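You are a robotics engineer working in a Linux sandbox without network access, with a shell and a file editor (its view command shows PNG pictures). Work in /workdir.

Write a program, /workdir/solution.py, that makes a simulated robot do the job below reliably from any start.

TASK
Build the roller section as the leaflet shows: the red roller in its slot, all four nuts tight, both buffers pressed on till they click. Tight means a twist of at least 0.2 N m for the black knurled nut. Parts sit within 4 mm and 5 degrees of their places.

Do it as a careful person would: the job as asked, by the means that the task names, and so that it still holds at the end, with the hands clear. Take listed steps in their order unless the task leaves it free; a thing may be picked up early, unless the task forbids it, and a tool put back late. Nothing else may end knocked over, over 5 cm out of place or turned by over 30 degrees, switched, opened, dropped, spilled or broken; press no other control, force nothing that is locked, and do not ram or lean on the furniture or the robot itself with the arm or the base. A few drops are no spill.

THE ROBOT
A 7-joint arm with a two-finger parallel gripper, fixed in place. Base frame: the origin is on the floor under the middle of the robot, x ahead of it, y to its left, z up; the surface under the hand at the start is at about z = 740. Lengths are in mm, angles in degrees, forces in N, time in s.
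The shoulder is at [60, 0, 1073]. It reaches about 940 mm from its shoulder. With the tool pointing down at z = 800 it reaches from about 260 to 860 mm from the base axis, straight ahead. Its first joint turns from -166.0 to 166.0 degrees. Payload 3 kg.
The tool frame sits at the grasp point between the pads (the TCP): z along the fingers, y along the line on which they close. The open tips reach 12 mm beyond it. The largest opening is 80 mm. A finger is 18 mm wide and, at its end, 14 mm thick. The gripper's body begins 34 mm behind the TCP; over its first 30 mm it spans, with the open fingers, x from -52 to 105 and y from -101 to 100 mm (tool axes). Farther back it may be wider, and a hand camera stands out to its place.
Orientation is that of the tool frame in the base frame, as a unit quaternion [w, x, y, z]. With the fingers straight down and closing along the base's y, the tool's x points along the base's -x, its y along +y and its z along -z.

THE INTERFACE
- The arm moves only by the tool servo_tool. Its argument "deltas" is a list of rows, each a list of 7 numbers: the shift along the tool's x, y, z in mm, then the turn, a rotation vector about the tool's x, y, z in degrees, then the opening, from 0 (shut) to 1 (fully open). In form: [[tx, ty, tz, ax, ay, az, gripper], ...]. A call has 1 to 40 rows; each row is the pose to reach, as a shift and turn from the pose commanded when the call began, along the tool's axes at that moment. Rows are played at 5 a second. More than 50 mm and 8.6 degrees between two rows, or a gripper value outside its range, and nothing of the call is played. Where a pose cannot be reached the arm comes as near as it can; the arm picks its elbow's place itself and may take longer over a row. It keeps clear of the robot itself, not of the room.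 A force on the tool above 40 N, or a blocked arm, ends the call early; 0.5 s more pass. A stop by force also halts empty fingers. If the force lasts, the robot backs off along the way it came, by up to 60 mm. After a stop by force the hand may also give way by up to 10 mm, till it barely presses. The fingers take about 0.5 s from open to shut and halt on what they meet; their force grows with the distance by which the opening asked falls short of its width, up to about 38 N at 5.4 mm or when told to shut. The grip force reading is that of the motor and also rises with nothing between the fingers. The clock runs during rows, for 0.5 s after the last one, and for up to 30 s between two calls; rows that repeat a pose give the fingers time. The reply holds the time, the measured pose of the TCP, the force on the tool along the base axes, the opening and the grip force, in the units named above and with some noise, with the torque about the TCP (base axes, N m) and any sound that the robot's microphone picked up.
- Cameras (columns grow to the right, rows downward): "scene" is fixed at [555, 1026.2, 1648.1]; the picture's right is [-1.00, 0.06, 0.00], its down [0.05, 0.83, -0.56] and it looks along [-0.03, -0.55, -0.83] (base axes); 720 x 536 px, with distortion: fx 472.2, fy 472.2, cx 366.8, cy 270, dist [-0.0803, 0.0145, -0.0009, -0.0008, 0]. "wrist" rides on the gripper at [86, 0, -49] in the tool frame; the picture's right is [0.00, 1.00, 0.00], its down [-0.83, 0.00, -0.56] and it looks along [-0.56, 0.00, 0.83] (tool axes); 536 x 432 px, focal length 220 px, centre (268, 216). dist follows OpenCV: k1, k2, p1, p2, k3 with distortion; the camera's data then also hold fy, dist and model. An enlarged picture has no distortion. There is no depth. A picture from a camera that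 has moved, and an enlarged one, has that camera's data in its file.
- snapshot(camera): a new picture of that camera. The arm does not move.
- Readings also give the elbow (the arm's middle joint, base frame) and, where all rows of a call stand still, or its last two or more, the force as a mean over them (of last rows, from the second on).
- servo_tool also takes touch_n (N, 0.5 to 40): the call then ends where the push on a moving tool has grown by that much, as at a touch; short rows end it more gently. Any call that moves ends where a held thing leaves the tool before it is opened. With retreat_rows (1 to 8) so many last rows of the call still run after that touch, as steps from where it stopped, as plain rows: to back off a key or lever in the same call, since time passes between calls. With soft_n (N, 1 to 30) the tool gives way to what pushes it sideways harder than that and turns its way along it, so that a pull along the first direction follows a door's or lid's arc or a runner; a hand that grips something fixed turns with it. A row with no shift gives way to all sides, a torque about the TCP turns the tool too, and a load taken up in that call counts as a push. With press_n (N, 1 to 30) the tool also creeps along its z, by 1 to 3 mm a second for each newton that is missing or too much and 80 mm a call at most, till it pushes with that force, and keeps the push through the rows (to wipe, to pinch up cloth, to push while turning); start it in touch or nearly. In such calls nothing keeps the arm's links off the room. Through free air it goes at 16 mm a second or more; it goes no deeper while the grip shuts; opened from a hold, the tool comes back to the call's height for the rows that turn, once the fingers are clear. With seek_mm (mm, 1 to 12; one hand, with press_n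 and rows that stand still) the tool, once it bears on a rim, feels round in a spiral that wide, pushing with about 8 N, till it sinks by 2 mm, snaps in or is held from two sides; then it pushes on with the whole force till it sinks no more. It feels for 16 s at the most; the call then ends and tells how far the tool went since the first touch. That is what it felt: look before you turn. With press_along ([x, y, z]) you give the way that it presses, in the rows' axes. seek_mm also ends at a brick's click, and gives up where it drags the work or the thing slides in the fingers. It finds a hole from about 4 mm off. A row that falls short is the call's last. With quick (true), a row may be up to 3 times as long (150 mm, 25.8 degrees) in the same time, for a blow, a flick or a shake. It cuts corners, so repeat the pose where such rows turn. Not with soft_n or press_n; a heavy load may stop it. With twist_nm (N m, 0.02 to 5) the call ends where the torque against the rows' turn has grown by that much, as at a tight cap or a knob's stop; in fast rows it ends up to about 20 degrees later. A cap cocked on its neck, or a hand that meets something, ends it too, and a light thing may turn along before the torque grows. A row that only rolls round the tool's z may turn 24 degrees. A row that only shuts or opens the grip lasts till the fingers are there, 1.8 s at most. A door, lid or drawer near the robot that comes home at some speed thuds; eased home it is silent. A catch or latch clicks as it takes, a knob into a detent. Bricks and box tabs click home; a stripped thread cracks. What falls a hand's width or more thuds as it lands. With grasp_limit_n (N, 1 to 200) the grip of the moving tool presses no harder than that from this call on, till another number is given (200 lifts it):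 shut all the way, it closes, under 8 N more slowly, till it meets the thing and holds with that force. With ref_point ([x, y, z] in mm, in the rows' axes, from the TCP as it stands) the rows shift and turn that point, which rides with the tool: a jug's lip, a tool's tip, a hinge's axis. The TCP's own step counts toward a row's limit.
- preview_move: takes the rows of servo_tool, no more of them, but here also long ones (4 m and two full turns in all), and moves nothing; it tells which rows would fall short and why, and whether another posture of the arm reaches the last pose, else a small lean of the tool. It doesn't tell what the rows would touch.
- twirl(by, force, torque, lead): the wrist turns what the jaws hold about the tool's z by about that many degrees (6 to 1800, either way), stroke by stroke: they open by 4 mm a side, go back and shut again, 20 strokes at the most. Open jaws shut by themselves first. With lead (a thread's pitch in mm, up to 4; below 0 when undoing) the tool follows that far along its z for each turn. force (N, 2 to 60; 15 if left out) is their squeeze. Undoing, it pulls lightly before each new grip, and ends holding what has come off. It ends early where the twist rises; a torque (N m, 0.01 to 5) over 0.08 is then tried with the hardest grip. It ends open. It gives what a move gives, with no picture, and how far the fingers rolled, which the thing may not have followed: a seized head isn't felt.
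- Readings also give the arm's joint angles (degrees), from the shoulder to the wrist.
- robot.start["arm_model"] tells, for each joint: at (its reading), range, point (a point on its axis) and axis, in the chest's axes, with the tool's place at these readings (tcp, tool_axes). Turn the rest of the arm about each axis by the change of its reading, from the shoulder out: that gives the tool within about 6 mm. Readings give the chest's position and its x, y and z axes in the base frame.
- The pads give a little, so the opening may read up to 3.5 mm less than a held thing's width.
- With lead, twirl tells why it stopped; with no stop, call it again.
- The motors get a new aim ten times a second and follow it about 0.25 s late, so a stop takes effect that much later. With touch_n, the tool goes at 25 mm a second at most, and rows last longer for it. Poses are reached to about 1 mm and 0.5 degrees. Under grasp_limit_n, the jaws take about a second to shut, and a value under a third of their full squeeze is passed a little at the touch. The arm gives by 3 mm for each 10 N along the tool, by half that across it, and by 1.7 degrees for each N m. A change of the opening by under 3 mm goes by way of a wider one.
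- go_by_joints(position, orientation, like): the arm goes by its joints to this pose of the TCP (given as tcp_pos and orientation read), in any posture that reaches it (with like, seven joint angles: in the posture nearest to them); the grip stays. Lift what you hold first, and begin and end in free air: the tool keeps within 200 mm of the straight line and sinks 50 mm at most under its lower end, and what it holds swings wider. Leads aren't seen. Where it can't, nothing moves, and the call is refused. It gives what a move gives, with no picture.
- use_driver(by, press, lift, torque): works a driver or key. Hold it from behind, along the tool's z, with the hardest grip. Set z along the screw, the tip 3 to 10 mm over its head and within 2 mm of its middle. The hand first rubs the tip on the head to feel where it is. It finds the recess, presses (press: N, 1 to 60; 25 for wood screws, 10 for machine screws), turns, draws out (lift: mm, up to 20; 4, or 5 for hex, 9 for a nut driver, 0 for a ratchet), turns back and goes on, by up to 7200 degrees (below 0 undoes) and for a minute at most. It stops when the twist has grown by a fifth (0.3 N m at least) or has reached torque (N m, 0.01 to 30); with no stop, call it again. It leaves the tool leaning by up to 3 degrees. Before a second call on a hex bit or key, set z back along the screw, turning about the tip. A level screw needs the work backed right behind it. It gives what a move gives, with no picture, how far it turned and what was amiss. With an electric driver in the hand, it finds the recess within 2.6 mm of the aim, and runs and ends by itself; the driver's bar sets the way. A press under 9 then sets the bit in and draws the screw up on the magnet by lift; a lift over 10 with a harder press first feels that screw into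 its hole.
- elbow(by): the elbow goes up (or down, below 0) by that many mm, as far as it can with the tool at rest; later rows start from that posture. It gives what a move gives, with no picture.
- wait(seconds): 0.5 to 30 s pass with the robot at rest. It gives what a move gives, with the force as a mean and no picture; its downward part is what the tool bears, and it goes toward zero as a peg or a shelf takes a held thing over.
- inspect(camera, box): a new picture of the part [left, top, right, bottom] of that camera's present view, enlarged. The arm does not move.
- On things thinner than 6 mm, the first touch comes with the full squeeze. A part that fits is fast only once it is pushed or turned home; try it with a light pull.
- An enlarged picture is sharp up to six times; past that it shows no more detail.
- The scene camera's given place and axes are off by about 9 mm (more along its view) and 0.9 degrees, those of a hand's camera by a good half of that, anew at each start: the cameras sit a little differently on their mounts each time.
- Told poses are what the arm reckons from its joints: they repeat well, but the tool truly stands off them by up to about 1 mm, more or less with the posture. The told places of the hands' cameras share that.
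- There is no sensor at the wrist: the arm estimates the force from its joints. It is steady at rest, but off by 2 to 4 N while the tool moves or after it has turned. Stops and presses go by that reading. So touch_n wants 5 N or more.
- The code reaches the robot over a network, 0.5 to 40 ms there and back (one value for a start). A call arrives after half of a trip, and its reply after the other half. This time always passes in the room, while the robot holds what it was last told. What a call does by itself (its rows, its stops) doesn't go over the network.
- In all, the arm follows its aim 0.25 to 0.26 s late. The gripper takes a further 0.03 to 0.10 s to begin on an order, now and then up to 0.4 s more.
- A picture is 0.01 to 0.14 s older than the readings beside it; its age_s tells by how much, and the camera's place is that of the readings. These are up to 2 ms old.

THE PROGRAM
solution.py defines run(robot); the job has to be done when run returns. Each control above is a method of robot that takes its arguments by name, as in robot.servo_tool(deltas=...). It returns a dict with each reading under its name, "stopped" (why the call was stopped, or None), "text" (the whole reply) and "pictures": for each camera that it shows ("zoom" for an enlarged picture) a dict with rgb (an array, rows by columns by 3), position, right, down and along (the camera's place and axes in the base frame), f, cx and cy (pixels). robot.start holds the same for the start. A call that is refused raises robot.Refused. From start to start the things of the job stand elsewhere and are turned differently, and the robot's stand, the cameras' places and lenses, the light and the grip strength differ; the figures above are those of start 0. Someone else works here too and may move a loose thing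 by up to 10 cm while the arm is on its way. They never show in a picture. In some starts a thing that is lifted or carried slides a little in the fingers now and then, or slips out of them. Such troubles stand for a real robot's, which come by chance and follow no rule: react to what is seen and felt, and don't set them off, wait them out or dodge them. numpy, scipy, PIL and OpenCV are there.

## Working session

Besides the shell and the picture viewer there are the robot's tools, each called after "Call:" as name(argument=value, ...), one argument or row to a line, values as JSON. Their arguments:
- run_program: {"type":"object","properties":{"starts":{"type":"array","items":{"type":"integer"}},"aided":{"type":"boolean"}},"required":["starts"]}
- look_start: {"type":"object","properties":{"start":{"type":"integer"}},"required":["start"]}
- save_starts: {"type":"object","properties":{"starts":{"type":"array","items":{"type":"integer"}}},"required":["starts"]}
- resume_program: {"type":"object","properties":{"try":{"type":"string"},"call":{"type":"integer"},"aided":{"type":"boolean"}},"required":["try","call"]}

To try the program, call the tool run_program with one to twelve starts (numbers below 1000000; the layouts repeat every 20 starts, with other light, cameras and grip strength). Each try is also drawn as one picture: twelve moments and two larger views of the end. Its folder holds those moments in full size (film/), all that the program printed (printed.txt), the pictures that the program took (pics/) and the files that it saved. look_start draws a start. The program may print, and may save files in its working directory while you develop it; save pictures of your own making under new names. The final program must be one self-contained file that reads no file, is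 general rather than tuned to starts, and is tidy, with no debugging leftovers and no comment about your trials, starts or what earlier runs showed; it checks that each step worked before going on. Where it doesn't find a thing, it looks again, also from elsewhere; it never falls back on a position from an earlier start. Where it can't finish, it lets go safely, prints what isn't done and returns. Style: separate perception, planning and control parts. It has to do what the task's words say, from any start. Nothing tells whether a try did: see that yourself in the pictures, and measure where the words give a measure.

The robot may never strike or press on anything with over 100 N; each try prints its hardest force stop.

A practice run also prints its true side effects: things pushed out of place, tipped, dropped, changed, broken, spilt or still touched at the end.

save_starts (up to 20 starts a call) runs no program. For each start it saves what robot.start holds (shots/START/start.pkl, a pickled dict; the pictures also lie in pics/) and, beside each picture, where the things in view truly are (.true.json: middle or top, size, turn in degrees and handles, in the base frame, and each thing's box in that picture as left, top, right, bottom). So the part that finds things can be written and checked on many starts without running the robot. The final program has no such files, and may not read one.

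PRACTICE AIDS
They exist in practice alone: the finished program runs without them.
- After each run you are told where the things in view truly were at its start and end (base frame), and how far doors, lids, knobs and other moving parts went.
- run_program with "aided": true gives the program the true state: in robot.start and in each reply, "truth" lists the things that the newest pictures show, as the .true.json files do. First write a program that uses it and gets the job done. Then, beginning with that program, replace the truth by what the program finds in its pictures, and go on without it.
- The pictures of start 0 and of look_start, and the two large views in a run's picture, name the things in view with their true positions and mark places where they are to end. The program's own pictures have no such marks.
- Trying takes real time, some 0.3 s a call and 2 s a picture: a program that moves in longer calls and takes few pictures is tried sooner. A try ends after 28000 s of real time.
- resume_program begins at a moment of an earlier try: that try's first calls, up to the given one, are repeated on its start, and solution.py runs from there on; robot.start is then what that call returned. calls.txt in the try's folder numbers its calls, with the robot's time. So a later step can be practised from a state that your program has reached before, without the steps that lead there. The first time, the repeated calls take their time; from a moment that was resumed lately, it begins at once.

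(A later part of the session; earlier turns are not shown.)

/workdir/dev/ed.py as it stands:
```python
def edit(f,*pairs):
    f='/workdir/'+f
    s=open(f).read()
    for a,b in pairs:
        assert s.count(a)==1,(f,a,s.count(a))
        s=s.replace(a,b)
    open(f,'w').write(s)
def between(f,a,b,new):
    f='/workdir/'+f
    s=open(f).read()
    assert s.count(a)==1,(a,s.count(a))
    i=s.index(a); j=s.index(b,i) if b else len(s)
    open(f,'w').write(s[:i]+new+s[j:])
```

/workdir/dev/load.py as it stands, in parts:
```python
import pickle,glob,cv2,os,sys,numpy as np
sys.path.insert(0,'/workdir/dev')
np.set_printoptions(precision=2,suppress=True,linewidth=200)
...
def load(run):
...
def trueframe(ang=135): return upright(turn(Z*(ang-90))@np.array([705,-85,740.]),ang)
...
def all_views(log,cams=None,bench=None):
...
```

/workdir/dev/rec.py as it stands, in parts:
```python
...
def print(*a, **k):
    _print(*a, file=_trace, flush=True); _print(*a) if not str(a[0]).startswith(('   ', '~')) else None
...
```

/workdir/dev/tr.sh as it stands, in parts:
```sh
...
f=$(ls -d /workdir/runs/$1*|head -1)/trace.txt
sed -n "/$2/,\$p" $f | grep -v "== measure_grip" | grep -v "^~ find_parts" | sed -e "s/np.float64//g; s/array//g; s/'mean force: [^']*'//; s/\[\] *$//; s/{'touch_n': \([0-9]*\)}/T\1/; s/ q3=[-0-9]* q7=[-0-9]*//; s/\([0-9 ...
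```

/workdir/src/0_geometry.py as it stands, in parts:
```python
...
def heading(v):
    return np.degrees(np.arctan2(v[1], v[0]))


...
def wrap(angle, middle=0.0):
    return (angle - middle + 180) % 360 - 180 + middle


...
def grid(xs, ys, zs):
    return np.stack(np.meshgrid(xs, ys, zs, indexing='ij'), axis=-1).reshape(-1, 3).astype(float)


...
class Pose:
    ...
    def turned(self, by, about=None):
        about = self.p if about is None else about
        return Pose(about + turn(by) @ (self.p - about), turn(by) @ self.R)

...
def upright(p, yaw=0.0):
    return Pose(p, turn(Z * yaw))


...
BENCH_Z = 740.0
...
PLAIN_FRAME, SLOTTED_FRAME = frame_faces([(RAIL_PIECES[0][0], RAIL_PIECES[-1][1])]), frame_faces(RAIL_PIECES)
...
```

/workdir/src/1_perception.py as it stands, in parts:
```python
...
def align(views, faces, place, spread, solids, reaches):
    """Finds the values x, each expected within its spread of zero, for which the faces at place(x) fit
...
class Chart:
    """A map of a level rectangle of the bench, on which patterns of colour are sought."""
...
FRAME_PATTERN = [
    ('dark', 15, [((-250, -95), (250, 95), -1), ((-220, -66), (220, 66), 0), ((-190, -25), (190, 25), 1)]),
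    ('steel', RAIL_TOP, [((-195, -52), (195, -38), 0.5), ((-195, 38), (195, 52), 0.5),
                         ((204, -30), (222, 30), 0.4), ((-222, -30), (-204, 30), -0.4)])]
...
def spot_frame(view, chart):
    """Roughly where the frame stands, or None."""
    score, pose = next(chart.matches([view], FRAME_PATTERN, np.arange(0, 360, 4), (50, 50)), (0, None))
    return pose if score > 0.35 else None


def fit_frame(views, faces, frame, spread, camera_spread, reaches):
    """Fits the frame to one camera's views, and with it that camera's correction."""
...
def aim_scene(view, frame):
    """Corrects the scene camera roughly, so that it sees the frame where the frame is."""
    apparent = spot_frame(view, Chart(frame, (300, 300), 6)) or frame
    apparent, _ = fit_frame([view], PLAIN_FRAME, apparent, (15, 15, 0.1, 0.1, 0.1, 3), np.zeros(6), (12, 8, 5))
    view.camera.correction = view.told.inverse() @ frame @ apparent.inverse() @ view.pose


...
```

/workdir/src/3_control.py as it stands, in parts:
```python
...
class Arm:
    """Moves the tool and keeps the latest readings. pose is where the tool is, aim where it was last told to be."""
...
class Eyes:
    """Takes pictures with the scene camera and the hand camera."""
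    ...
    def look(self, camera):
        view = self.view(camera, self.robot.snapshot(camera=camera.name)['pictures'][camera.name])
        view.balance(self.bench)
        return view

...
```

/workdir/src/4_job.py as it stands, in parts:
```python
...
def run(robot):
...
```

```bash
cd /workdir; cp -r src backup/src_027; cat > /tmp/e.py <<'E'
import sys; sys.path.insert(0,'/workdir/dev')
from ed import *
edit('src/1_perception.py',
("""    ('dark', 15, [((-250, -95), (250, 95), -1), ((-220, -66), (220, 66), 0), ((-190, -25), (190, 25), 1)]),
""","""    ('bench', 15, [((-265, -110), (265, 110), 1), ((-235, -80), (235, 80), 0)]),
    ('dark', 15, [((-250, -95), (250, 95), -1), ((-220, -66), (220, 66), 0), ((-190, -25), (190, 25), 1)]),
"""),
('''    """Roughly where the frame stands, or None."""
    score, pose = next(chart.matches([view], FRAME_PATTERN, np.arange(0, 360, 4), (50, 50)), (0, None))
    return pose if score > 0.35 else None
''','''    """Roughly where the frame stands, or None. The likeliest places by colour are tried against the edges."""
    matches = itertools.islice(chart.matches([view], FRAME_PATTERN, np.arange(0, 360, 4), (50, 50)), 8)
    starts = [pose.turned(Z * flip) for _, pose in matches for flip in (0, 180)]
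    fits = [align([view], PLAIN_FRAME, start.nudged, (15, 15, 0.1, 0.1, 0.1, 3), frame_solids, (14, 10, 7, 4))
            for start in starts]
    pose, seen = max(fits, key=lambda fit: fit[1], default=(None, 0))
    return pose if seen > 0.6 else None
'''))
E
python3 /tmp/e.py
cat > dev/f1.py <<'E'
from load import *
import types,itertools,time
def go(n):
    st=pickle.load(open(f'/workdir/shots/{n}/start.pkl','rb')); st.setdefault('stopped',None)
    F=trueframe(90 if n%20 in(1,7,14) else 135)
    rb=types.SimpleNamespace(start=st,snapshot=lambda camera:st)
    arm=Arm(rb); eyes=Eyes(rb,arm); v=eyes.look(eyes.scene)
    chart=Chart(upright((400,0,BENCH_Z)),(700,1000),6)
    out=f'{n} '
    for score,pose in itertools.islice(chart.matches([v],FRAME_PATTERN,np.arange(0,360,4),(50,50)),3):
        out+=' | %.2f %4.0f %4.0f'%(score,np.linalg.norm(pose.p-F.p),wrap(heading(pose.x)-heading(F.x)))
        for fl in (0,180):
            p2,seen=align([v],PLAIN_FRAME,pose.turned(Z*fl).nudged,(15,15,0.1,0.1,0.1,3),frame_solids,(14,10,7,4))
            out+=' %.2f'%seen
    t=time.time(); p=spot_frame(v,chart)
    out+=' => '+('None' if p is None else '%4.0f %4.0f'%(np.linalg.norm(p.p-F.p),wrap(heading(p.x)-heading(F.x))))+' %.1fs'%(time.time()-t)
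    return out
if __name__=='__main__':
    from multiprocessing import Pool
    with Pool(2) as p:
        for o in p.imap(go,[63,24]+list(range(1000,1058))): print(o)
E
cd dev; OMP_NUM_THREADS=1 python3 f1.py
```

```text
63  | 0.37    7    1 0.93 0.86 | 0.26  100 -179 0.67 0.66 | 0.26  177 -179 0.51 0.51 =>    4   -1 1.9s
24  | 0.52   31    1 0.92 0.88 | 0.34   93 -179 0.71 0.67 | 0.34  248 -175 0.43 0.39 =>   31    1 2.0s
1000  | 0.55   26    1 0.89 0.83 | 0.37  109 -179 0.68 0.65 | 0.34   29    1 0.76 0.74 =>   25    1 1.9s
1001  | 0.65   15   -2 0.96 0.89 | 0.45   93  178 0.71 0.66 | 0.41   59  178 0.73 0.74 =>   14   -1 1.8s
1002  | 0.70    7    1 0.97 0.90 | 0.46  105 -179 0.73 0.69 | 0.41   44    1 0.78 0.78 =>    7   -0 1.9s
1003  | 0.52    7    1 0.92 0.87 | 0.34  105 -179 0.70 0.65 | 0.34   45    1 0.75 0.76 =>    6    0 1.9s
1004  | 0.52   15    1 0.89 0.86 | 0.39   89 -179 0.70 0.66 | 0.35  164 -179 0.51 0.52 =>   13   -0 1.9s
1005  | 0.55   29    1 0.90 0.86 | 0.37  112 -179 0.69 0.68 | 0.33   38    1 0.75 0.77 =>   31    2 2.0s
1006  | 0.51   36    1 0.91 0.85 | 0.39   71 -179 0.70 0.67 | 0.37   86    1 0.77 0.76 =>   34    1 1.9s
1007  | 0.55   15   -2 0.90 0.85 | 0.39   82  178 0.71 0.65 | 0.36   59    2 0.75 0.77 =>   17   -0 2.0s
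1008  | 0.70    7    1 0.97 0.90 | 0.47   92 -179 0.76 0.70 | 0.42   57    1 0.74 0.79 =>    7    0 2.0s
1009  | 0.57   11    1 0.95 0.89 | 0.40  101 -179 0.70 0.67 | 0.35  168 -179 0.58 0.51 =>    9    0 2.0s
1010  | 0.41   25   -3 0.87 0.83 | 0.27  554  -83 0.01 0.01 | 0.27  571   45 0.03 0.04 =>   24   -1 1.8s
1011  | 0.55   19    1 0.92 0.88 | 0.37  102 -179 0.70 0.66 | 0.32  178 -179 0.58 0.52 =>   21   -0 2.0s
1012  | 0.34    6   -3 0.90 0.83 | 0.24  100  177 0.66 0.63 | 0.23  189 -179 0.48 0.47 =>    7   -1 1.9s
1013  | 0.57   38    1 0.86 0.76 | 0.40  106 -179 0.64 0.61 | 0.38   50    1 0.71 0.71 =>   36   -0 1.8s
1014  | 0.58    4   -2 0.95 0.90 | 0.39   99  178 0.71 0.64 | 0.35  274  178 0.23 0.22 =>    5    0 1.8s
1015  | 0.68   12    1 0.97 0.89 | 0.46  105 -179 0.73 0.70 | 0.42   40    1 0.77 0.78 =>    7   -0 1.9s
1016  | 0.68   23    1 0.95 0.86 | 0.50  115 -179 0.67 0.64 | 0.49   40    1 0.75 0.73 =>   26    1 1.8s
1017  | 0.56   15    1 0.93 0.87 | 0.37   79 -179 0.71 0.64 | 0.34  151 -179 0.59 0.52 =>   14    0 2.0s
1018  | 0.63   19    1 0.93 0.87 | 0.42  102 -179 0.69 0.63 | 0.36   47    1 0.75 0.76 =>   18    0 2.0s
1019  | 0.61    4    1 0.95 0.88 | 0.42   88 -179 0.72 0.68 | 0.38   48    1 0.74 0.79 =>    2   -1 1.9s
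1020  | 0.57   26   -3 0.91 0.87 | 0.38   63   -3 0.76 0.76 | 0.38  125  177 0.70 0.65 =>   23   -1 2.0s
1021  | 0.64   34   -2 0.90 0.84 | 0.46   55  178 0.70 0.68 | 0.43   84  178 0.80 0.70 =>   33   -1 1.9s
1022  | 0.50   20    1 0.89 0.84 | 0.38  113 -179 0.67 0.64 | 0.35  181 -179 0.53 0.50 =>   15   -0 1.8s
1023  | 0.66    6    1 0.96 0.90 | 0.43   88 -179 0.74 0.69 | 0.37   48    1 0.77 0.76 =>    4    0 1.9s
1024  | 0.63   12    1 0.94 0.89 | 0.46   55 -179 0.77 0.75 | 0.43  117 -179 0.72 0.65 =>   12    0 1.9s
1025  | 0.64   15    1 0.83 0.79 | 0.41   71 -179 0.63 0.59 | 0.36   65    1 0.69 0.68 =>   15   -0 1.9s
1026  | 0.58    8    1 0.96 0.87 | 0.43   96 -179 0.70 0.68 | 0.41   57    1 0.74 0.75 =>    7   -0 1.8s
1027  | 0.59   26    2 0.90 0.85 | 0.39   76 -178 0.72 0.66 | 0.36   72    2 0.74 0.76 =>   24    1 1.9s
1028  | 0.65   35   -3 0.94 0.90 | 0.47   76   -3 0.79 0.78 | 0.44  130  177 0.73 0.66 =>   34   -1 2.0s
1029  | 0.54    6    1 0.95 0.88 | 0.37   96 -179 0.72 0.67 | 0.34  253 -179 0.38 0.35 =>    4    0 2.1s
1030  | 0.45    9    1 0.96 0.88 | 0.32  101 -179 0.71 0.69 | 0.32   65    1 0.74 0.74 =>    7   -1 1.9s
1031  | 0.55   23    1 0.94 0.89 | 0.34   65    1 0.80 0.79 | 0.33  123 -179 0.73 0.64 =>   21   -0 2.1s
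1032  | 0.58   26   -3 0.87 0.83 | 0.43  105  177 0.70 0.70 | 0.39   29   -3 0.76 0.78 =>   29   -2 2.0s
1033  | 0.66    7    1 0.92 0.87 | 0.45   58    1 0.78 0.77 | 0.43  117 -179 0.69 0.63 =>    8    0 2.1s
1034  | 0.63   21   -2 0.93 0.88 | 0.42  107  178 0.69 0.64 | 0.36   55   -2 0.74 0.74 =>   20   -0 2.0s
1035  | 0.58   20    1 0.89 0.85 | 0.45   70    1 0.74 0.75 | 0.45   88 -179 0.69 0.66 =>   13    0 1.9s
1036  | 0.58   12    1 0.92 0.86 | 0.44  105 -179 0.70 0.67 | 0.41   40    1 0.76 0.80 =>    8    1 2.0s
1037  | 0.48    2    1 0.92 0.86 | 0.34   52    1 0.76 0.76 | 0.33   92 -179 0.70 0.67 =>    2   -1 1.9s
1038  | 0.63   10    1 0.95 0.88 | 0.44   88 -179 0.72 0.68 | 0.39   61    1 0.77 0.78 =>    9    1 2.1s
1039  | 0.56   23    1 0.87 0.84 | 0.38   85 -179 0.68 0.63 | 0.35   61  177 0.80 0.75 =>   19   -1 2.1s
1040  | 0.62   17    1 0.94 0.88 | 0.41  105 -179 0.70 0.64 | 0.36   45    1 0.75 0.78 =>   16    1 2.1s
1041  | 0.69   17   -2 0.94 0.86 | 0.50  112  178 0.67 0.64 | 0.45   47   -2 0.69 0.69 =>   20   -1 1.9s
1042  | 0.54   21    1 0.92 0.86 | 0.43   84 -179 0.71 0.66 | 0.41   34 -179 0.73 0.76 =>   15   -0 1.9s
1043  | 0.53   19    1 0.94 0.87 | 0.34   93 -179 0.69 0.65 | 0.31  169 -179 0.58 0.53 =>   18   -1 2.1s
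1044  | 0.64   12    1 0.96 0.88 | 0.43   55    1 0.74 0.76 | 0.43  105 -179 0.72 0.65 =>   12   -0 1.9s
1045  | 0.48   12    1 0.93 0.88 | 0.32  105 -179 0.70 0.67 | 0.31  253 -179 0.43 0.36 =>    8    1 2.4s
1046  | 0.64   22    1 0.96 0.90 | 0.42  104 -179 0.72 0.66 | 0.38   53 -179 0.76 0.74 =>   24    1 2.0s
1047  | 0.55   27   -2 0.92 0.87 | 0.37  116  178 0.69 0.66 | 0.36   63  178 0.78 0.78 =>   27   -0 2.1s
1048  | 0.66    2    1 0.96 0.87 | 0.49   96 -179 0.69 0.66 | 0.48   52    1 0.79 0.74 =>    4    1 2.1s
1049  | 0.43   20    1 0.88 0.84 | 0.33  458 -179 0.13 0.15 | 0.31  220 -179 0.39 0.35 =>   18    1 2.0s
1050  | 0.46   12    1 0.91 0.87 | 0.31  574   85 0.21 0.12 | 0.30  503 -179 0.12 0.12 =>   13   -0 2.1s
1051  | 0.54   18    1 0.96 0.89 | 0.36   60   -3 0.76 0.74 | 0.36  110 -179 0.71 0.67 =>   15   -1 2.1s
1052  | 0.43   21   -3 0.95 0.88 | 0.31  482  177 0.13 0.13 | 0.31  267 -179 0.38 0.35 =>   21   -1 1.9s
1053  | 0.65   17    1 0.89 0.82 | 0.47   36    1 0.74 0.73 | 0.46  101 -179 0.70 0.66 =>   17    0 2.1s
1054  | 0.57   17    2 0.95 0.88 | 0.38  118 -178 0.69 0.66 | 0.34  190 -178 0.57 0.49 =>   20    1 2.0s
1055  | 0.52   18    1 0.94 0.88 | 0.32  499  177 0.11 0.14 | 0.32  118 -179 0.68 0.65 =>   18    0 2.2s
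1056  | 0.51   32    1 0.94 0.86 | 0.40   95 -179 0.70 0.67 | 0.37   79    1 0.73 0.73 =>   29    1 2.1s
1057  | 0.61   11    1 0.94 0.84 | 0.44  105  177 0.70 0.63 | 0.40   45    1 0.72 0.75 =>   10   -1 2.2s
```

```bash
cd /workdir; cat > /tmp/e.py <<'E'
import sys; sys.path.insert(0,'/workdir/dev')
from ed import *
edit('src/1_perception.py',
('''    starts = [pose.turned(Z * flip) for _, pose in matches for flip in (0, 180)]
    fits = [align([view], PLAIN_FRAME, start.nudged, (15, 15, 0.1, 0.1, 0.1, 3), frame_solids, (14, 10, 7, 4))
            for start in starts]
''','''    fits = [align([view], PLAIN_FRAME, pose.nudged, (15, 15, 0.1, 0.1, 0.1, 3), frame_solids, (14, 10, 7, 4))
            for _, pose in matches]
'''),
('''    apparent, _ = fit_frame([view], PLAIN_FRAME, apparent, (15, 15, 0.1, 0.1, 0.1, 3), np.zeros(6), (12, 8, 5))
''',''))
E
python3 /tmp/e.py
cat > dev/f2.py <<'E'
from load import *
import types,itertools,time
def go(run):
    n=int(run.split('start')[1]); F=trueframe(90 if n%20 in(1,7,14) else 135)
    log=load(run); bench=F(grid(np.arange(-450, 450, 20), np.arange(-140, 200, 20), (0,)))
    log=log[:16]
    cams,D=all_views(log,None,bench)
    out=run[-12:]
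    for v in [v for v in D.values() if v.camera.on_hand and not v.zoom][:1]:
        chart=Chart(F,(300,300),4)
        for score,pose in itertools.islice(chart.matches([v],FRAME_PATTERN,np.arange(0,360,4),(50,50)),3):
            out+=' | %.2f %4.0f %4.0f'%(score,np.linalg.norm(pose.p-F.p),wrap(heading(pose.x)-heading(F.x)))
            for fl in (0,180):
                p2,seen=align([v],PLAIN_FRAME,pose.turned(Z*fl).nudged,(15,15,0.1,0.1,0.1,3),frame_solids,(14,10,7,4))
                out+=' %.2f'%seen
        p=spot_frame(v,chart)
        out+=' => '+('None' if p is None else '%4.0f %4.0f'%(np.linalg.norm(p.p-F.p),wrap(heading(p.x)-heading(F.x))))
    return out
if __name__=='__main__':
    from multiprocessing import Pool
    with Pool(2) as p:
        for o in p.imap(go,sorted(glob.glob('/workdir/runs/027*')+glob.glob('/workdir/runs/020*'))): print(o)
E
cd dev; OMP_NUM_THREADS=1 python3 f2.py
```

```text
/020_start21 | 0.73   11    0 0.94 0.86 | 0.51   45 -180 0.70 0.71 | 0.47   61 -180 0.72 0.75 =>   14   -0
/020_start24 | 0.64    6    0 0.94 0.87 | 0.43   56  180 0.73 0.70 | 0.42   48  180 0.73 0.76 =>    3    1
/020_start26 | 0.61    4    0 0.51 0.51 | 0.46   52  180 0.41 0.42 | 0.41   72  180 0.44 0.43 => None
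/020_start28 | 0.71    9    0 0.96 0.89 | 0.50   60  180 0.72 0.72 | 0.47   44  180 0.76 0.77 =>    4   -0
/020_start30 | 0.68    4    0 0.96 0.87 | 0.48   56  180 0.76 0.72 | 0.43   48  180 0.76 0.77 =>    1    0
/020_start31 | 0.59    8    0 0.93 0.88 | 0.39   60  180 0.74 0.73 | 0.37   44  180 0.77 0.78 =>    4    0
/020_start32 | 0.69    9    0 0.90 0.86 | 0.51   57  180 0.71 0.71 | 0.47   49  180 0.72 0.76 =>    8   -1
/020_start34 | 0.69    6    0 0.87 0.89 | 0.49   48 -180 0.70 0.71 | 0.44   56 -180 0.71 0.76 =>    3    0
/020_start37 | 0.68    6    0 0.95 0.91 | 0.46   56  180 0.73 0.73 | 0.45   48  180 0.80 0.81 =>    6   -0
/020_start42 | 0.64    9    0 0.94 0.87 | 0.48   60  180 0.71 0.70 | 0.44   44  180 0.75 0.75 =>    3    1
/020_start47 | 0.68    8    0 0.91 0.86 | 0.50   60 -180 0.72 0.72 | 0.49   44 -180 0.80 0.80 =>    2   -0
/027_start44 | 0.65    8    0 0.93 0.86 | 0.44   60  180 0.73 0.72 | 0.43   44  180 0.80 0.80 =>    4   -0
/027_start49 | 0.65    6    0 0.93 0.87 | 0.47   56  180 0.69 0.72 | 0.43   48  180 0.76 0.77 =>    6    0
/027_start53 | 0.70   14    0 0.93 0.87 | 0.52   64  180 0.73 0.74 | 0.47   41  180 0.79 0.80 =>   11    0
/027_start55 | 0.68    8    0 0.94 0.86 | 0.52   60  180 0.69 0.69 | 0.46   44  180 0.74 0.76 =>    4   -0
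/027_start56 | 0.70    4    0 0.93 0.88 | 0.50   56  180 0.73 0.73 | 0.49   48  180 0.77 0.78 =>    2   -0
/027_start58 | 0.71    4    0 0.91 0.87 | 0.52   52  180 0.71 0.71 | 0.48   52  180 0.77 0.79 =>    5    0
/027_start59 | 0.74    0    0 0.95 0.88 | 0.55   52  180 0.71 0.70 | 0.50   52  180 0.75 0.77 =>    5   -0
/027_start60 | 0.67    8    0 0.91 0.88 | 0.47   60  180 0.71 0.72 | 0.45   44  180 0.76 0.78 =>    4   -0
/027_start62 | 0.67    6    0 0.87 0.86 | 0.48   56  180 0.73 0.71 | 0.42   80  180 0.72 0.68 =>    6    0
/027_start63 | 0.17  108 -104 0.00 0.00 | 0.17   46 -104 0.00 0.02 | 0.17  154 -104 0.00 0.00 => None
/027_start65 | 0.65    8    0 0.84 0.78 | 0.46   60  180 0.68 0.70 | 0.44   44  180 0.69 0.68 =>    4   -0
/027_start67 | 0.70    6    0 0.88 0.88 | 0.53   56 -180 0.72 0.72 | 0.50   48 -180 0.80 0.80 =>    6   -0
```

```bash
cd /workdir; for r in 59 49 60 44; do echo == $r; cat runs/027_start$r/printed.txt | head -20; done; grep -n "stopped\|force" runs/027_start59/trace.txt | grep -v "mean force" | grep -i "40\|limit" | head
```

```text
== 59
roller 1: the grey roller is not where it was
The roller section is built.
real time 1244.1152110099792
== 49
bar 1: the keeper bar keeps shifting in the fingers
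The roller section is built.
real time 1011.5817716121674
== 60
roller 1: a move was stopped: stopped in row 12: the held thing left the tool; the commanded pose is now the measured one
nut 1: a move was stopped: stopped in row 7: the held thing left the tool; the commanded pose is now the measured one
The roller section is built.
real time 1088.3883118629456
== 44
nut 1: the nut is not where it was
buffer 1: a move was stopped: stopped in row 8: the held thing left the tool; the commanded pose is now the measured one
buffer 2: no loose buffer is in sight
buffer 2: no loose buffer is in sight
buffer 2: no loose buffer is in sight
buffer 2: no loose buffer is in sight
buffer 2: no loose buffer is in sight
buffer 2: no loose buffer is in sight
buffer 2: no loose buffer is in sight
buffer 2: no loose buffer is in sight
Stopped: buffer 2 could not be fitted. Not done: buffer 2.
real time 1225.1235554218292
848:   #756 servo n=7 {'twist_nm': 1.0} p=[397.3, 536.4, 811.8] F=[0.6, 0.6, 2.7] M=0.2 w=24.7 q3=7 q7=-72 t=1117.5 ['stops so far: 1, the hardest at 40 N', 'stopped in row 5: the force on the tool passed its limit at 40 N (the readings are from after the stop); the commanded pose is now the measured one']
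960:   #862 servo n=14 {'touch_n': 12} p=[421.5, 602.7, 842.8] F=[-1.0, -1.8, 2.6] M=-0.03 w=0.0 q3=14 q7=-83 t=1237.4 ['heard: snap', 'stops so far: 1, the hardest at 40 N', "stopped in row 12: the force on the tool changed by as much as was asked; the commanded pose now lies on the row's line, as far along as the tool got"]
```

```bash
cd /workdir; sed -n '828,870p' runs/027_start59/trace.txt | sed -e "s/'mean force: [^']*'//" | cut -c1-230; head -30 runs/020_start26/trace.txt | cut -c1-250; ls runs/020_start26/pics | head -5
```

```text
   #736 servo n=9  p=[395.2, 538.0, 814.8] F=[1.3, 1.5, -0.1] M=0.09 w=31.9 q3=19 q7=-138 t=1079.4 
   #737 servo n=3 {'grasp_limit_n': 30} p=[395.2, 538.0, 814.9] F=[0.9, 0.3, 1.9] M=0.11 w=25.4 q3=19 q7=-138 t=1080.5 []
   #738 servo n=7 {'twist_nm': 1.0} p=[395.4, 538.2, 814.3] F=[3.2, 3.4, -0.7] M=-0.28 w=25.4 q3=-13 q7=9 t=1082.6 
   #739 servo n=9  p=[395.3, 537.7, 814.7] F=[-0.6, -0.2, 0.1] M=-0.15 w=32.4 q3=19 q7=-138 t=1085.0 
   #740 servo n=3 {'grasp_limit_n': 30} p=[394.9, 538.2, 814.4] F=[1.1, 1.5, -0.1] M=-0.08 w=25.2 q3=19 q7=-138 t=1086.1 []
   #741 servo n=7 {'twist_nm': 1.0} p=[395.7, 538.6, 814.1] F=[1.3, 2.6, -0.3] M=-0.35 w=25.2 q3=-13 q7=9 t=1088.1 
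   #742 servo n=9  p=[395.4, 538.3, 813.8] F=[0.5, -0.5, 0.5] M=-0.09 w=32.2 q3=18 q7=-138 t=1091.2 
   #743 servo n=3 {'grasp_limit_n': 30} p=[395.4, 538.4, 814.1] F=[-0.8, 2.6, 1.4] M=-0.05 w=25.0 q3=19 q7=-138 t=1092.3 []
   #744 servo n=7 {'twist_nm': 1.0} p=[395.5, 538.4, 813.6] F=[1.9, 3.3, 0.1] M=-0.36 w=24.7 q3=-13 q7=9 t=1094.3 
   #745 servo n=9  p=[395.3, 537.9, 814.3] F=[-0.8, -1.2, -1.2] M=0.08 w=31.7 q3=20 q7=-138 t=1096.8 
   #746 servo n=3 {'grasp_limit_n': 30} p=[395.2, 538.3, 814.0] F=[-0.1, 2.5, 0.6] M=0.03 w=25.2 q3=20 q7=-138 t=1098.0 []
   #747 servo n=7 {'twist_nm': 1.0} p=[395.6, 538.4, 813.4] F=[1.8, 3.0, 0.0] M=-0.27 w=25.2 q3=-13 q7=9 t=1099.9 
   #748 servo n=9  p=[395.7, 537.7, 813.0] F=[1.1, -0.5, 0.6] M=-0.08 w=32.4 q3=20 q7=-138 t=1103.1 
   #749 servo n=3 {'grasp_limit_n': 30} p=[395.3, 538.2, 811.9] F=[0.9, 2.7, -0.5] M=-0.09 w=25.0 q3=20 q7=-137 t=1104.2 []
   #750 servo n=7 {'twist_nm': 1.0} p=[395.3, 538.2, 811.1] F=[-0.2, 4.2, 1.5] M=-0.12 w=25.0 q3=-12 q7=10 t=1106.2 
   #751 servo n=9  p=[395.2, 537.4, 812.0] F=[-3.7, -0.1, -0.4] M=0.1 w=31.9 q3=21 q7=-137 t=1109.3 
   #752 servo n=3 {'grasp_limit_n': 30} p=[394.8, 538.1, 812.1] F=[-3.4, 0.0, 0.7] M=0.05 w=25.4 q3=21 q7=-137 t=1110.5 []
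   #753 servo n=7 {'twist_nm': 1.0} p=[394.9, 538.0, 811.9] F=[4.3, 4.0, 0.9] M=-0.03 w=25.4 q3=-11 q7=10 t=1112.4 
   #754 servo n=9  p=[394.9, 537.9, 812.4] F=[-1.1, 0.6, -0.9] M=0.02 w=32.4 q3=21 q7=-137 t=1114.9 
   #755 servo n=3 {'grasp_limit_n': 30} p=[394.9, 538.1, 812.1] F=[-2.1, 1.9, 0.0] M=-0.07 w=24.7 q3=21 q7=-137 t=1116.1 []
   #756 servo n=7 {'twist_nm': 1.0} p=[397.3, 536.4, 811.8] F=[0.6, 0.6, 2.7] M=0.2 w=24.7 q3=7 q7=-72 t=1117.5 ['stops so far: 1, the hardest at 40 N', 'stopped in row 5: the force on the tool passed its limit at 40 N (the readin
   #757 servo n=6  p=[397.3, 536.4, 811.5] F=[0.9, 0.7, 0.1] M=-0.15 w=31.7 q3=21 q7=-137 t=1119.5 ['stops so far: 1, the hardest at 40 N']
   #758 servo n=3 {'grasp_limit_n': 30} p=[395.7, 538.5, 811.9] F=[4.8, 1.8, -1.1] M=-0.12 w=25.2 q3=21 q7=-136 t=1120.6 [, 'stops so far: 1, the hardest at 40 N']
   #759 servo n=7 {'twist_nm': 1.0} p=[395.2, 538.3, 812.0] F=[0.6, -1.8, 2.2] M=-0.01 w=25.0 q3=-11 q7=10 t=1123.3 ['stops so far: 1, the hardest at 40 N']
   #760 servo n=9  p=[395.2, 538.5, 811.3] F=[-2.5, 1.9, 1.4] M=0.05 w=31.7 q3=21 q7=-136 t=1126.0 ['stops so far: 1, the hardest at 40 N']
   #761 servo n=3 {'grasp_limit_n': 30} p=[395.2, 538.3, 811.5] F=[-2.4, 2.0, 1.8] M=0.1 w=25.4 q3=21 q7=-136 t=1127.2 [, 'stops so far: 1, the hardest at 40 N']
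   #762 servo n=1  p=[395.2, 538.2, 811.7] F=[-1.3, 1.2, 2.2] M=0.31 w=25.2 q3=20 q7=-134 t=1127.9 ['stops so far: 1, the hardest at 40 N']
   #763 servo n=1  p=[395.2, 538.3, 811.7] F=[-1.3, 0.0, -0.6] M=0.17 w=25.2 q3=20 q7=-131 t=1128.7 ['stops so far: 1, the hardest at 40 N']
   #764 servo n=1  p=[395.1, 538.2, 811.7] F=[-1.4, -0.4, 0.9] M=0.16 w=25.0 q3=19 q7=-128 t=1129.4 ['stops so far: 1, the hardest at 40 N']
   #765 servo n=1  p=[395.0, 538.2, 811.7] F=[-1.5, 0.6, 2.4] M=0.27 w=24.7 q3=19 q7=-126 t=1130.1 ['stops so far: 1, the hardest at 40 N']
   #766 servo n=1  p=[395.0, 538.2, 811.7] F=[-2.4, 1.2, 2.3] M=0.36 w=24.7 q3=18 q7=-123 t=1130.9 ['stops so far: 1, the hardest at 40 N']
   #767 servo n=1  p=[395.0, 538.2, 811.7] F=[-1.3, 1.9, 2.1] M=0.38 w=25.0 q3=18 q7=-121 t=1131.6 ['stops so far: 1, the hardest at 40 N']
   #768 servo n=1  p=[394.8, 538.2, 811.7] F=[-2.2, -0.5, 1.2] M=0.43 w=25.0 q3=17 q7=-118 t=1132.4 ['stops so far: 1, the hardest at 40 N']
   #769 servo n=3  p=[394.6, 538.4, 812.3] F=[-1.4, 0.5, 1.4] M=0.07 w=31.9 q3=22 q7=-136 t=1133.5 ['stops so far: 1, the hardest at 40 N']
   #770 servo n=3 {'grasp_limit_n': 30} p=[394.7, 538.1, 812.1] F=[-4.5, -1.2, 2.4] M=0.05 w=25.2 q3=22 q7=-136 t=1134.7 [, 'stops so far: 1, the hardest at 40 N']
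   #771 servo n=1  p=[395.3, 538.3, 811.9] F=[-3.1, -0.2, -0.2] M=0.3 w=25.2 q3=21 q7=-134 t=1135.4 ['stops so far: 1, the hardest at 40 N']
   #772 servo n=1  p=[395.1, 538.2, 812.0] F=[-5.1, -1.9, 3.2] M=0.29 w=25.2 q3=21 q7=-131 t=1136.1 ['stops so far: 1, the hardest at 40 N']
   #773 servo n=1  p=[395.3, 538.3, 812.0] F=[-5.6, 2.1, 2.1] M=0.3 w=25.0 q3=20 q7=-128 t=1136.9 ['stops so far: 1, the hardest at 40 N']
   #774 servo n=1  p=[395.2, 538.2, 812.0] F=[-4.1, 1.0, 1.9] M=0.41 w=24.7 q3=20 q7=-125 t=1137.6 ['stops so far: 1, the hardest at 40 N']
   #775 servo n=1  p=[394.9, 538.1, 812.0] F=[-3.7, 4.4, 0.9] M=0.44 w=24.7 q3=18 q7=-124 t=1138.3 ['stops so far: 1, the hardest at 40 N']
   #776 servo n=1  p=[395.4, 538.3, 812.0] F=[-3.2, 2.0, 2.0] M=0.5 w=25.0 q3=18 q7=-121 t=1139.1 ['stops so far: 1, the hardest at 40 N']
   #777 servo n=1  p=[395.2, 538.3, 812.1] F=[-2.4, 2.5, 3.0] M=0.57 w=25.0 q3=17 q7=-118 t=1139.9 ['stops so far: 1, the hardest at 40 N']
   #778 servo n=3  p=[395.4, 538.3, 812.1] F=[-1.6, 0.6, 1.3] M=0.09 w=31.9 q3=21 q7=-136 t=1141.3 ['stops so far: 1, the hardest at 40 N']
   #1 servo n=2  p=[386.5, 137.3, 1110.0] F=[0.2, -1.5, -0.2] M=-0.21 w=80.1 q3=-3 q7=25 t=0.9 
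   #3 servo n=23  p=[518.8, 362.9, 1084.5] F=[1.8, 0.7, -2.6] M=0.23 w=80.1 q3=-10 q7=-132 t=7.4 
   #4 servo n=6  p=[541.3, 404.5, 1079.7] F=[0.4, 1.3, -3.8] M=0.33 w=80.1 q3=-11 q7=-162 t=9.1 
   #6 servo n=9  p=[731.0, 223.6, 1079.7] F=[0.9, 0.1, -1.5] M=0.18 w=80.1 q3=-20 q7=-165 t=11.4 
   #8 servo n=16  p=[301.3, 581.1, 1079.4] F=[0.8, 0.6, -2.8] M=0.29 w=80.1 q3=2 q7=-159 t=15.2 
~ fit_frame (array([558.73, 438.24, 740.  ]), np.float64(134.99336906431688), np.float64(0.9156327543424317), array([  3.06,   2.94, -14.08]), array([ 0.31, -0.18, -0.39])) (0.1s)
~ fit_frame (array([559.87, 438.29, 740.  ]), np.float64(134.91043284120187), np.float64(0.9096496619545175), array([  4.85,   2.54, -14.42]), array([ 0.42, -0.37, -0.41])) (0.1s)
~ find_leaflet (array([370.59, 323.61, 740.91]), np.float64(136.99758645848377)) (1.6s)
   #10 servo n=10  p=[411.2, 555.5, 1001.7] F=[1.5, 1.3, -2.3] M=0.31 w=80.1 q3=-2 q7=-166 t=20.5 
   #12 servo n=18  p=[648.1, 349.3, 924.1] F=[0.8, 1.0, -2.9] M=0.15 w=80.1 q3=-20 q7=-112 t=24.8 
   #15 servo n=16  p=[683.9, 350.3, 925.1] F=[1.1, -0.4, -1.1] M=-0.03 w=80.1 q3=-34 q7=-30 t=28.6 
   #16 elbow n=0 {'by': 16.99029903299538} p=[683.9, 350.0, 925.0] F=[0.7, -0.8, -0.5] M=0.0 w=80.1 q3=-20 q7=-24 t=29.7 
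   #19 servo n=11  p=[471.1, 562.7, 924.5] F=[-0.1, -1.3, 0.6] M=-0.07 w=80.1 q3=-14 q7=3 t=32.5 
   #22 servo n=16  p=[436.7, 562.7, 924.7] F=[0.3, 2.0, -3.1] M=0.08 w=80.1 q3=2 q7=-78 t=36.3 
~ fit_frame (array([558.79, 437.86, 740.  ]), np.float64(135.00021458232806), np.float64(0.8989793247840879), array([  3.27,   1.93, -13.51]), array([ 0.2 , -0.14, -0.34])) (0.2s)
~ fit_frame (array([558.76, 437.84, 740.  ]), np.float64(134.99973603284687), np.float64(0.9090675571538659), array([  3.35,   1.77, -13.41]), array([ 0.18, -0.15, -0.35])) (0.2s)
   #25 servo n=18  p=[566.2, 443.9, 1080.2] F=[1.8, 0.4, -0.9] M=0.27 w=80.1 q3=6 q7=-158 t=40.9 
~ fit_frame (array([539.38, 397.41, 740.01]), np.float64(133.78290353112735), np.float64(0.9326047358834244), array([0., 0., 0.]), array([0., 0., 0.])) (0.0s)
~ fit_frame (array([558.76, 437.84, 740.  ]), np.float64(134.99973603284687), np.float64(0.8936170212765957), array([ -8.76,  21.48, -10.65]), array([-0.67, -0.63, -0.79])) (0.0s)
~ fit_frame (array([558.76, 437.84, 740.  ]), np.float64(134.99973603284687), np.float64(0.9373454245671888), array([-9.52,  4.26,  2.28]), array([-1.7 , -0.5 , -0.58])) (0.1s)
~ fit_frame (array([558.76, 437.84, 740.  ]), np.float64(134.99973603284687), np.float64(0.9756592292089249), array([-11.87,   9.53,   5.8 ]), array([-1.43, -0.35, -0.71])) (0.1s)
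~ find_parts 
~     grey roller [826.87 169.65 769.44] x[-0.7   0.71 -0.  ] z[0.01 0.01 1.  ] seen 0.87
~     grey roller [778.47 217.9  770.88] x[-0.71  0.71  0.  ] z[-0. -0.  1.] seen 0.87
~     grey roller [599.24 185.13 770.83] x[-0.7   0.71 -0.  ] z[0.02 0.02 1.  ] seen 0.78
~     grey roller [689.06  82.94 770.63] x[-0.71  0.71  0.  ] z[-0.01 -0.01  1.  ] seen 0.52 (1.7s)
~ find_parts 
~     red roller [647.22 137.23 771.2 ] x[-0.71  0.71  0.  ] z[0. 0. 1.] seen 0.90 (0.9s)
~ find_parts 
~     keeper bar [428.13 412.84 755.36] x[-0.71  0.7  -0.02] z[0.03 0.06 1.  ] seen 0.98
000_scene.json
000_scene.png
000_wrist.json
000_wrist.png
002_scene.json
```

```bash
cd /workdir; cat > /tmp/e.py <<'E'
import sys; sys.path.insert(0,'/workdir/dev')
from ed import *
edit('src/1_perception.py',
('''pose.nudged, (15, 15, 0.1, 0.1, 0.1, 3), frame_solids, (14, 10, 7, 4))
            for _, pose in matches]
    pose, seen = max(fits, key=lambda fit: fit[1], default=(None, 0))
    return pose if seen > 0.6 else None''','''pose.nudged, (15, 15, 4, 0.1, 0.1, 3), frame_solids, (14, 10, 7, 4))
            for _, pose in matches]
    pose, seen = max(fits, key=lambda fit: fit[1], default=(None, 0))
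    return upright((*pose.p[:2], BENCH_Z), heading(pose.x)) if seen > 0.55 else None'''))
E
python3 /tmp/e.py; cd dev; OMP_NUM_THREADS=1 python3 f2.py | sed 's/|.*=>//' | paste - - - -; OMP_NUM_THREADS=1 python3 f1.py | sed 's/|.*=>//' | paste - - - -; cd ..; cat > dev/wind.py <<'E'
import sys; from load import *
log=pickle.load(open(sys.argv[1]+'/log.pkl','rb'))
line=''; 
for i,(n,kw,r) in enumerate(log):
    if n!='servo_tool': continue
    if kw.get('grasp_limit_n')==30:
        if line: print(line)
        line=f"#{i} {r['tcp_pos']} gf{r['gripper_force']} w{r['gripper_width']}:"; on=True; m0=r['moment'][2]
    elif line and 'twist_nm' in kw: line+=f" FULL w{r['gripper_width']} dM{r['moment'][2]-m0:.2f} {'STOP' if r['stopped'] else ''}"
    elif line and len(kw['deltas'])==1: line+=f" {r['gripper_width']}({r['moment'][2]:.2f})"
    elif line: print(line); line=''
E
cd dev; python3 wind.py ../runs/027_start60 | grep -v FULL; ls ../runs/027_start60 | head -30
```

```text
/020_start21    14   -0	/020_start24     3    1	/020_start26     7   -0	/020_start28     4   -0
/020_start30     1    0	/020_start31     4    0	/020_start32     9   -1	/020_start34     4    0
/020_start37     6   -0	/020_start42     2    1	/020_start47     2   -0	/027_start44     0   -0
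/027_start49     6    0	/027_start53     9    0	/027_start55     4   -0	/027_start56     6   -0
/027_start58     6    0	/027_start59     5   -0	/027_start60     2   -0	/027_start62     4    0
/027_start63  None	/027_start65     4   -1	/027_start67     4   -0	
63      3   -1 1.8s	24     28    1 2.0s	1000     14    1 1.7s	1001     13   -1 1.9s
1002      6   -0 2.0s	1003     11    0 2.0s	1004     12   -0 1.8s	1005     30    2 1.9s
1006     37    1 1.8s	1007     14   -0 1.9s	1008      8    0 1.8s	1009      9    0 2.0s
1010     15   -1 1.9s	1011     20   -0 2.0s	1012      4   -1 1.8s	1013     32   -0 1.9s
1014      4    0 1.8s	1015      8   -0 1.9s	1016     26    1 1.8s	1017     14    0 2.0s
1018     17    0 1.9s	1019      6   -1 2.0s	1020     19   -1 1.9s	1021     29   -0 1.8s
1022     12   -0 1.7s	1023      4    0 1.8s	1024      9    0 1.8s	1025     14   -0 1.9s
1026      7   -0 1.8s	1027     23    1 1.9s	1028     32   -1 2.0s	1029      2    0 1.9s
1030      6   -1 1.9s	1031     17   -0 1.9s	1032     21   -2 1.8s	1033      7    0 2.0s
1034     19   -0 1.9s	1035     10    0 1.8s	1036      2    1 1.9s	1037     11   -1 1.8s
1038      8    1 1.8s	1039     17   -1 1.9s	1040     17    1 1.8s	1041     20   -1 1.8s
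1042     15   -0 1.8s	1043     18   -1 1.9s	1044     11   -0 1.9s	1045      9    1 1.8s
1046     23    1 1.8s	1047     23   -0 1.8s	1048      6    1 1.8s	1049      6    1 1.9s
1050     12   -0 1.9s	1051     15   -1 1.8s	1052     24   -1 1.9s	1053     13    0 1.7s
1054     21    1 1.8s	1055     20    0 1.9s	1056     28    1 1.7s	1057      7   -1 1.7s
#380 [721.7, 338.8, 811.0] gf33.1 w25.5: 25.5(0.26) 25.5(0.26) 25.2(0.20) 25.2(0.13) 24.9(0.07) 24.9(0.14) 24.9(0.36) 25.2(0.48) 24.9(0.36) 25.2(0.40) 25.2(0.23)
#393 [721.0, 338.8, 811.8] gf32.4 w25.2: 25.2(0.26) 25.2(0.20) 25.2(0.19) 24.9(0.16) 24.9(0.01) 24.6(0.16) 24.6(0.29) 24.9(0.34) 24.9(0.32)
#404 [721.9, 338.7, 811.2] gf33.2 w25.5: 25.5(0.17) 25.5(0.19) 25.5(0.01) 25.2(-0.13) 24.9(-0.28) 24.9(0.05) 24.9(0.32) 24.9(0.41) 25.2(0.28) 25.5(0.31)
#483 [459.1, 601.9, 810.8] gf33.0 w25.2: 25.5(0.23) 25.5(0.32)
#487 [459.0, 601.9, 811.3] gf32.3 w25.2: 25.5(0.42) 25.5(0.41)
#491 [458.7, 601.9, 811.5] gf33.1 w24.9: 25.2(0.24) 25.2(0.18)
#563 [658.4, 275.3, 811.6] gf33.5 w25.2: 24.9(0.14) 24.9(0.03) 24.6(0.14) 24.6(0.19) 24.6(0.35) 24.9(0.35) 25.2(0.39)
#572 [658.2, 275.0, 811.4] gf33.1 w25.5: 25.2(0.11) 25.2(0.07) 24.9(0.09) 24.9(0.17) 24.9(0.36) 24.9(0.25) 24.9(0.35) 25.2(0.26) 25.2(0.25)
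#583 [658.5, 275.1, 810.5] gf33.2 w25.5: 25.2(0.11) 25.2(0.15) 24.9(0.04) 24.9(0.07) 24.6(0.37) 24.9(0.37) 24.9(0.37)
#661 [395.6, 538.4, 811.0] gf33.8 w24.9: 24.9(0.35) 24.9(0.51) 25.2(0.40) 25.2(0.47)
#667 [395.5, 538.1, 810.9] gf33.6 w24.9: 24.9(0.27) 24.9(0.35) 25.2(0.26) 25.2(0.16)
#673 [395.0, 537.9, 811.6] gf32.5 w24.6: 24.6(0.23) 24.6(0.36) 24.9(0.41) 24.9(0.26)
calls.txt
film
film.png
log.pkl
pics
printed.txt
solution.py
state_112.pkl
state_134.pkl
state_171.pkl
state_233.pkl
state_258.pkl
state_29.pkl
state_294.pkl
state_307.pkl
state_417.pkl
state_42.pkl
state_496.pkl
state_593.pkl
state_680.pkl
state_70.pkl
state_707.pkl
state_91.pkl
trace.txt
```

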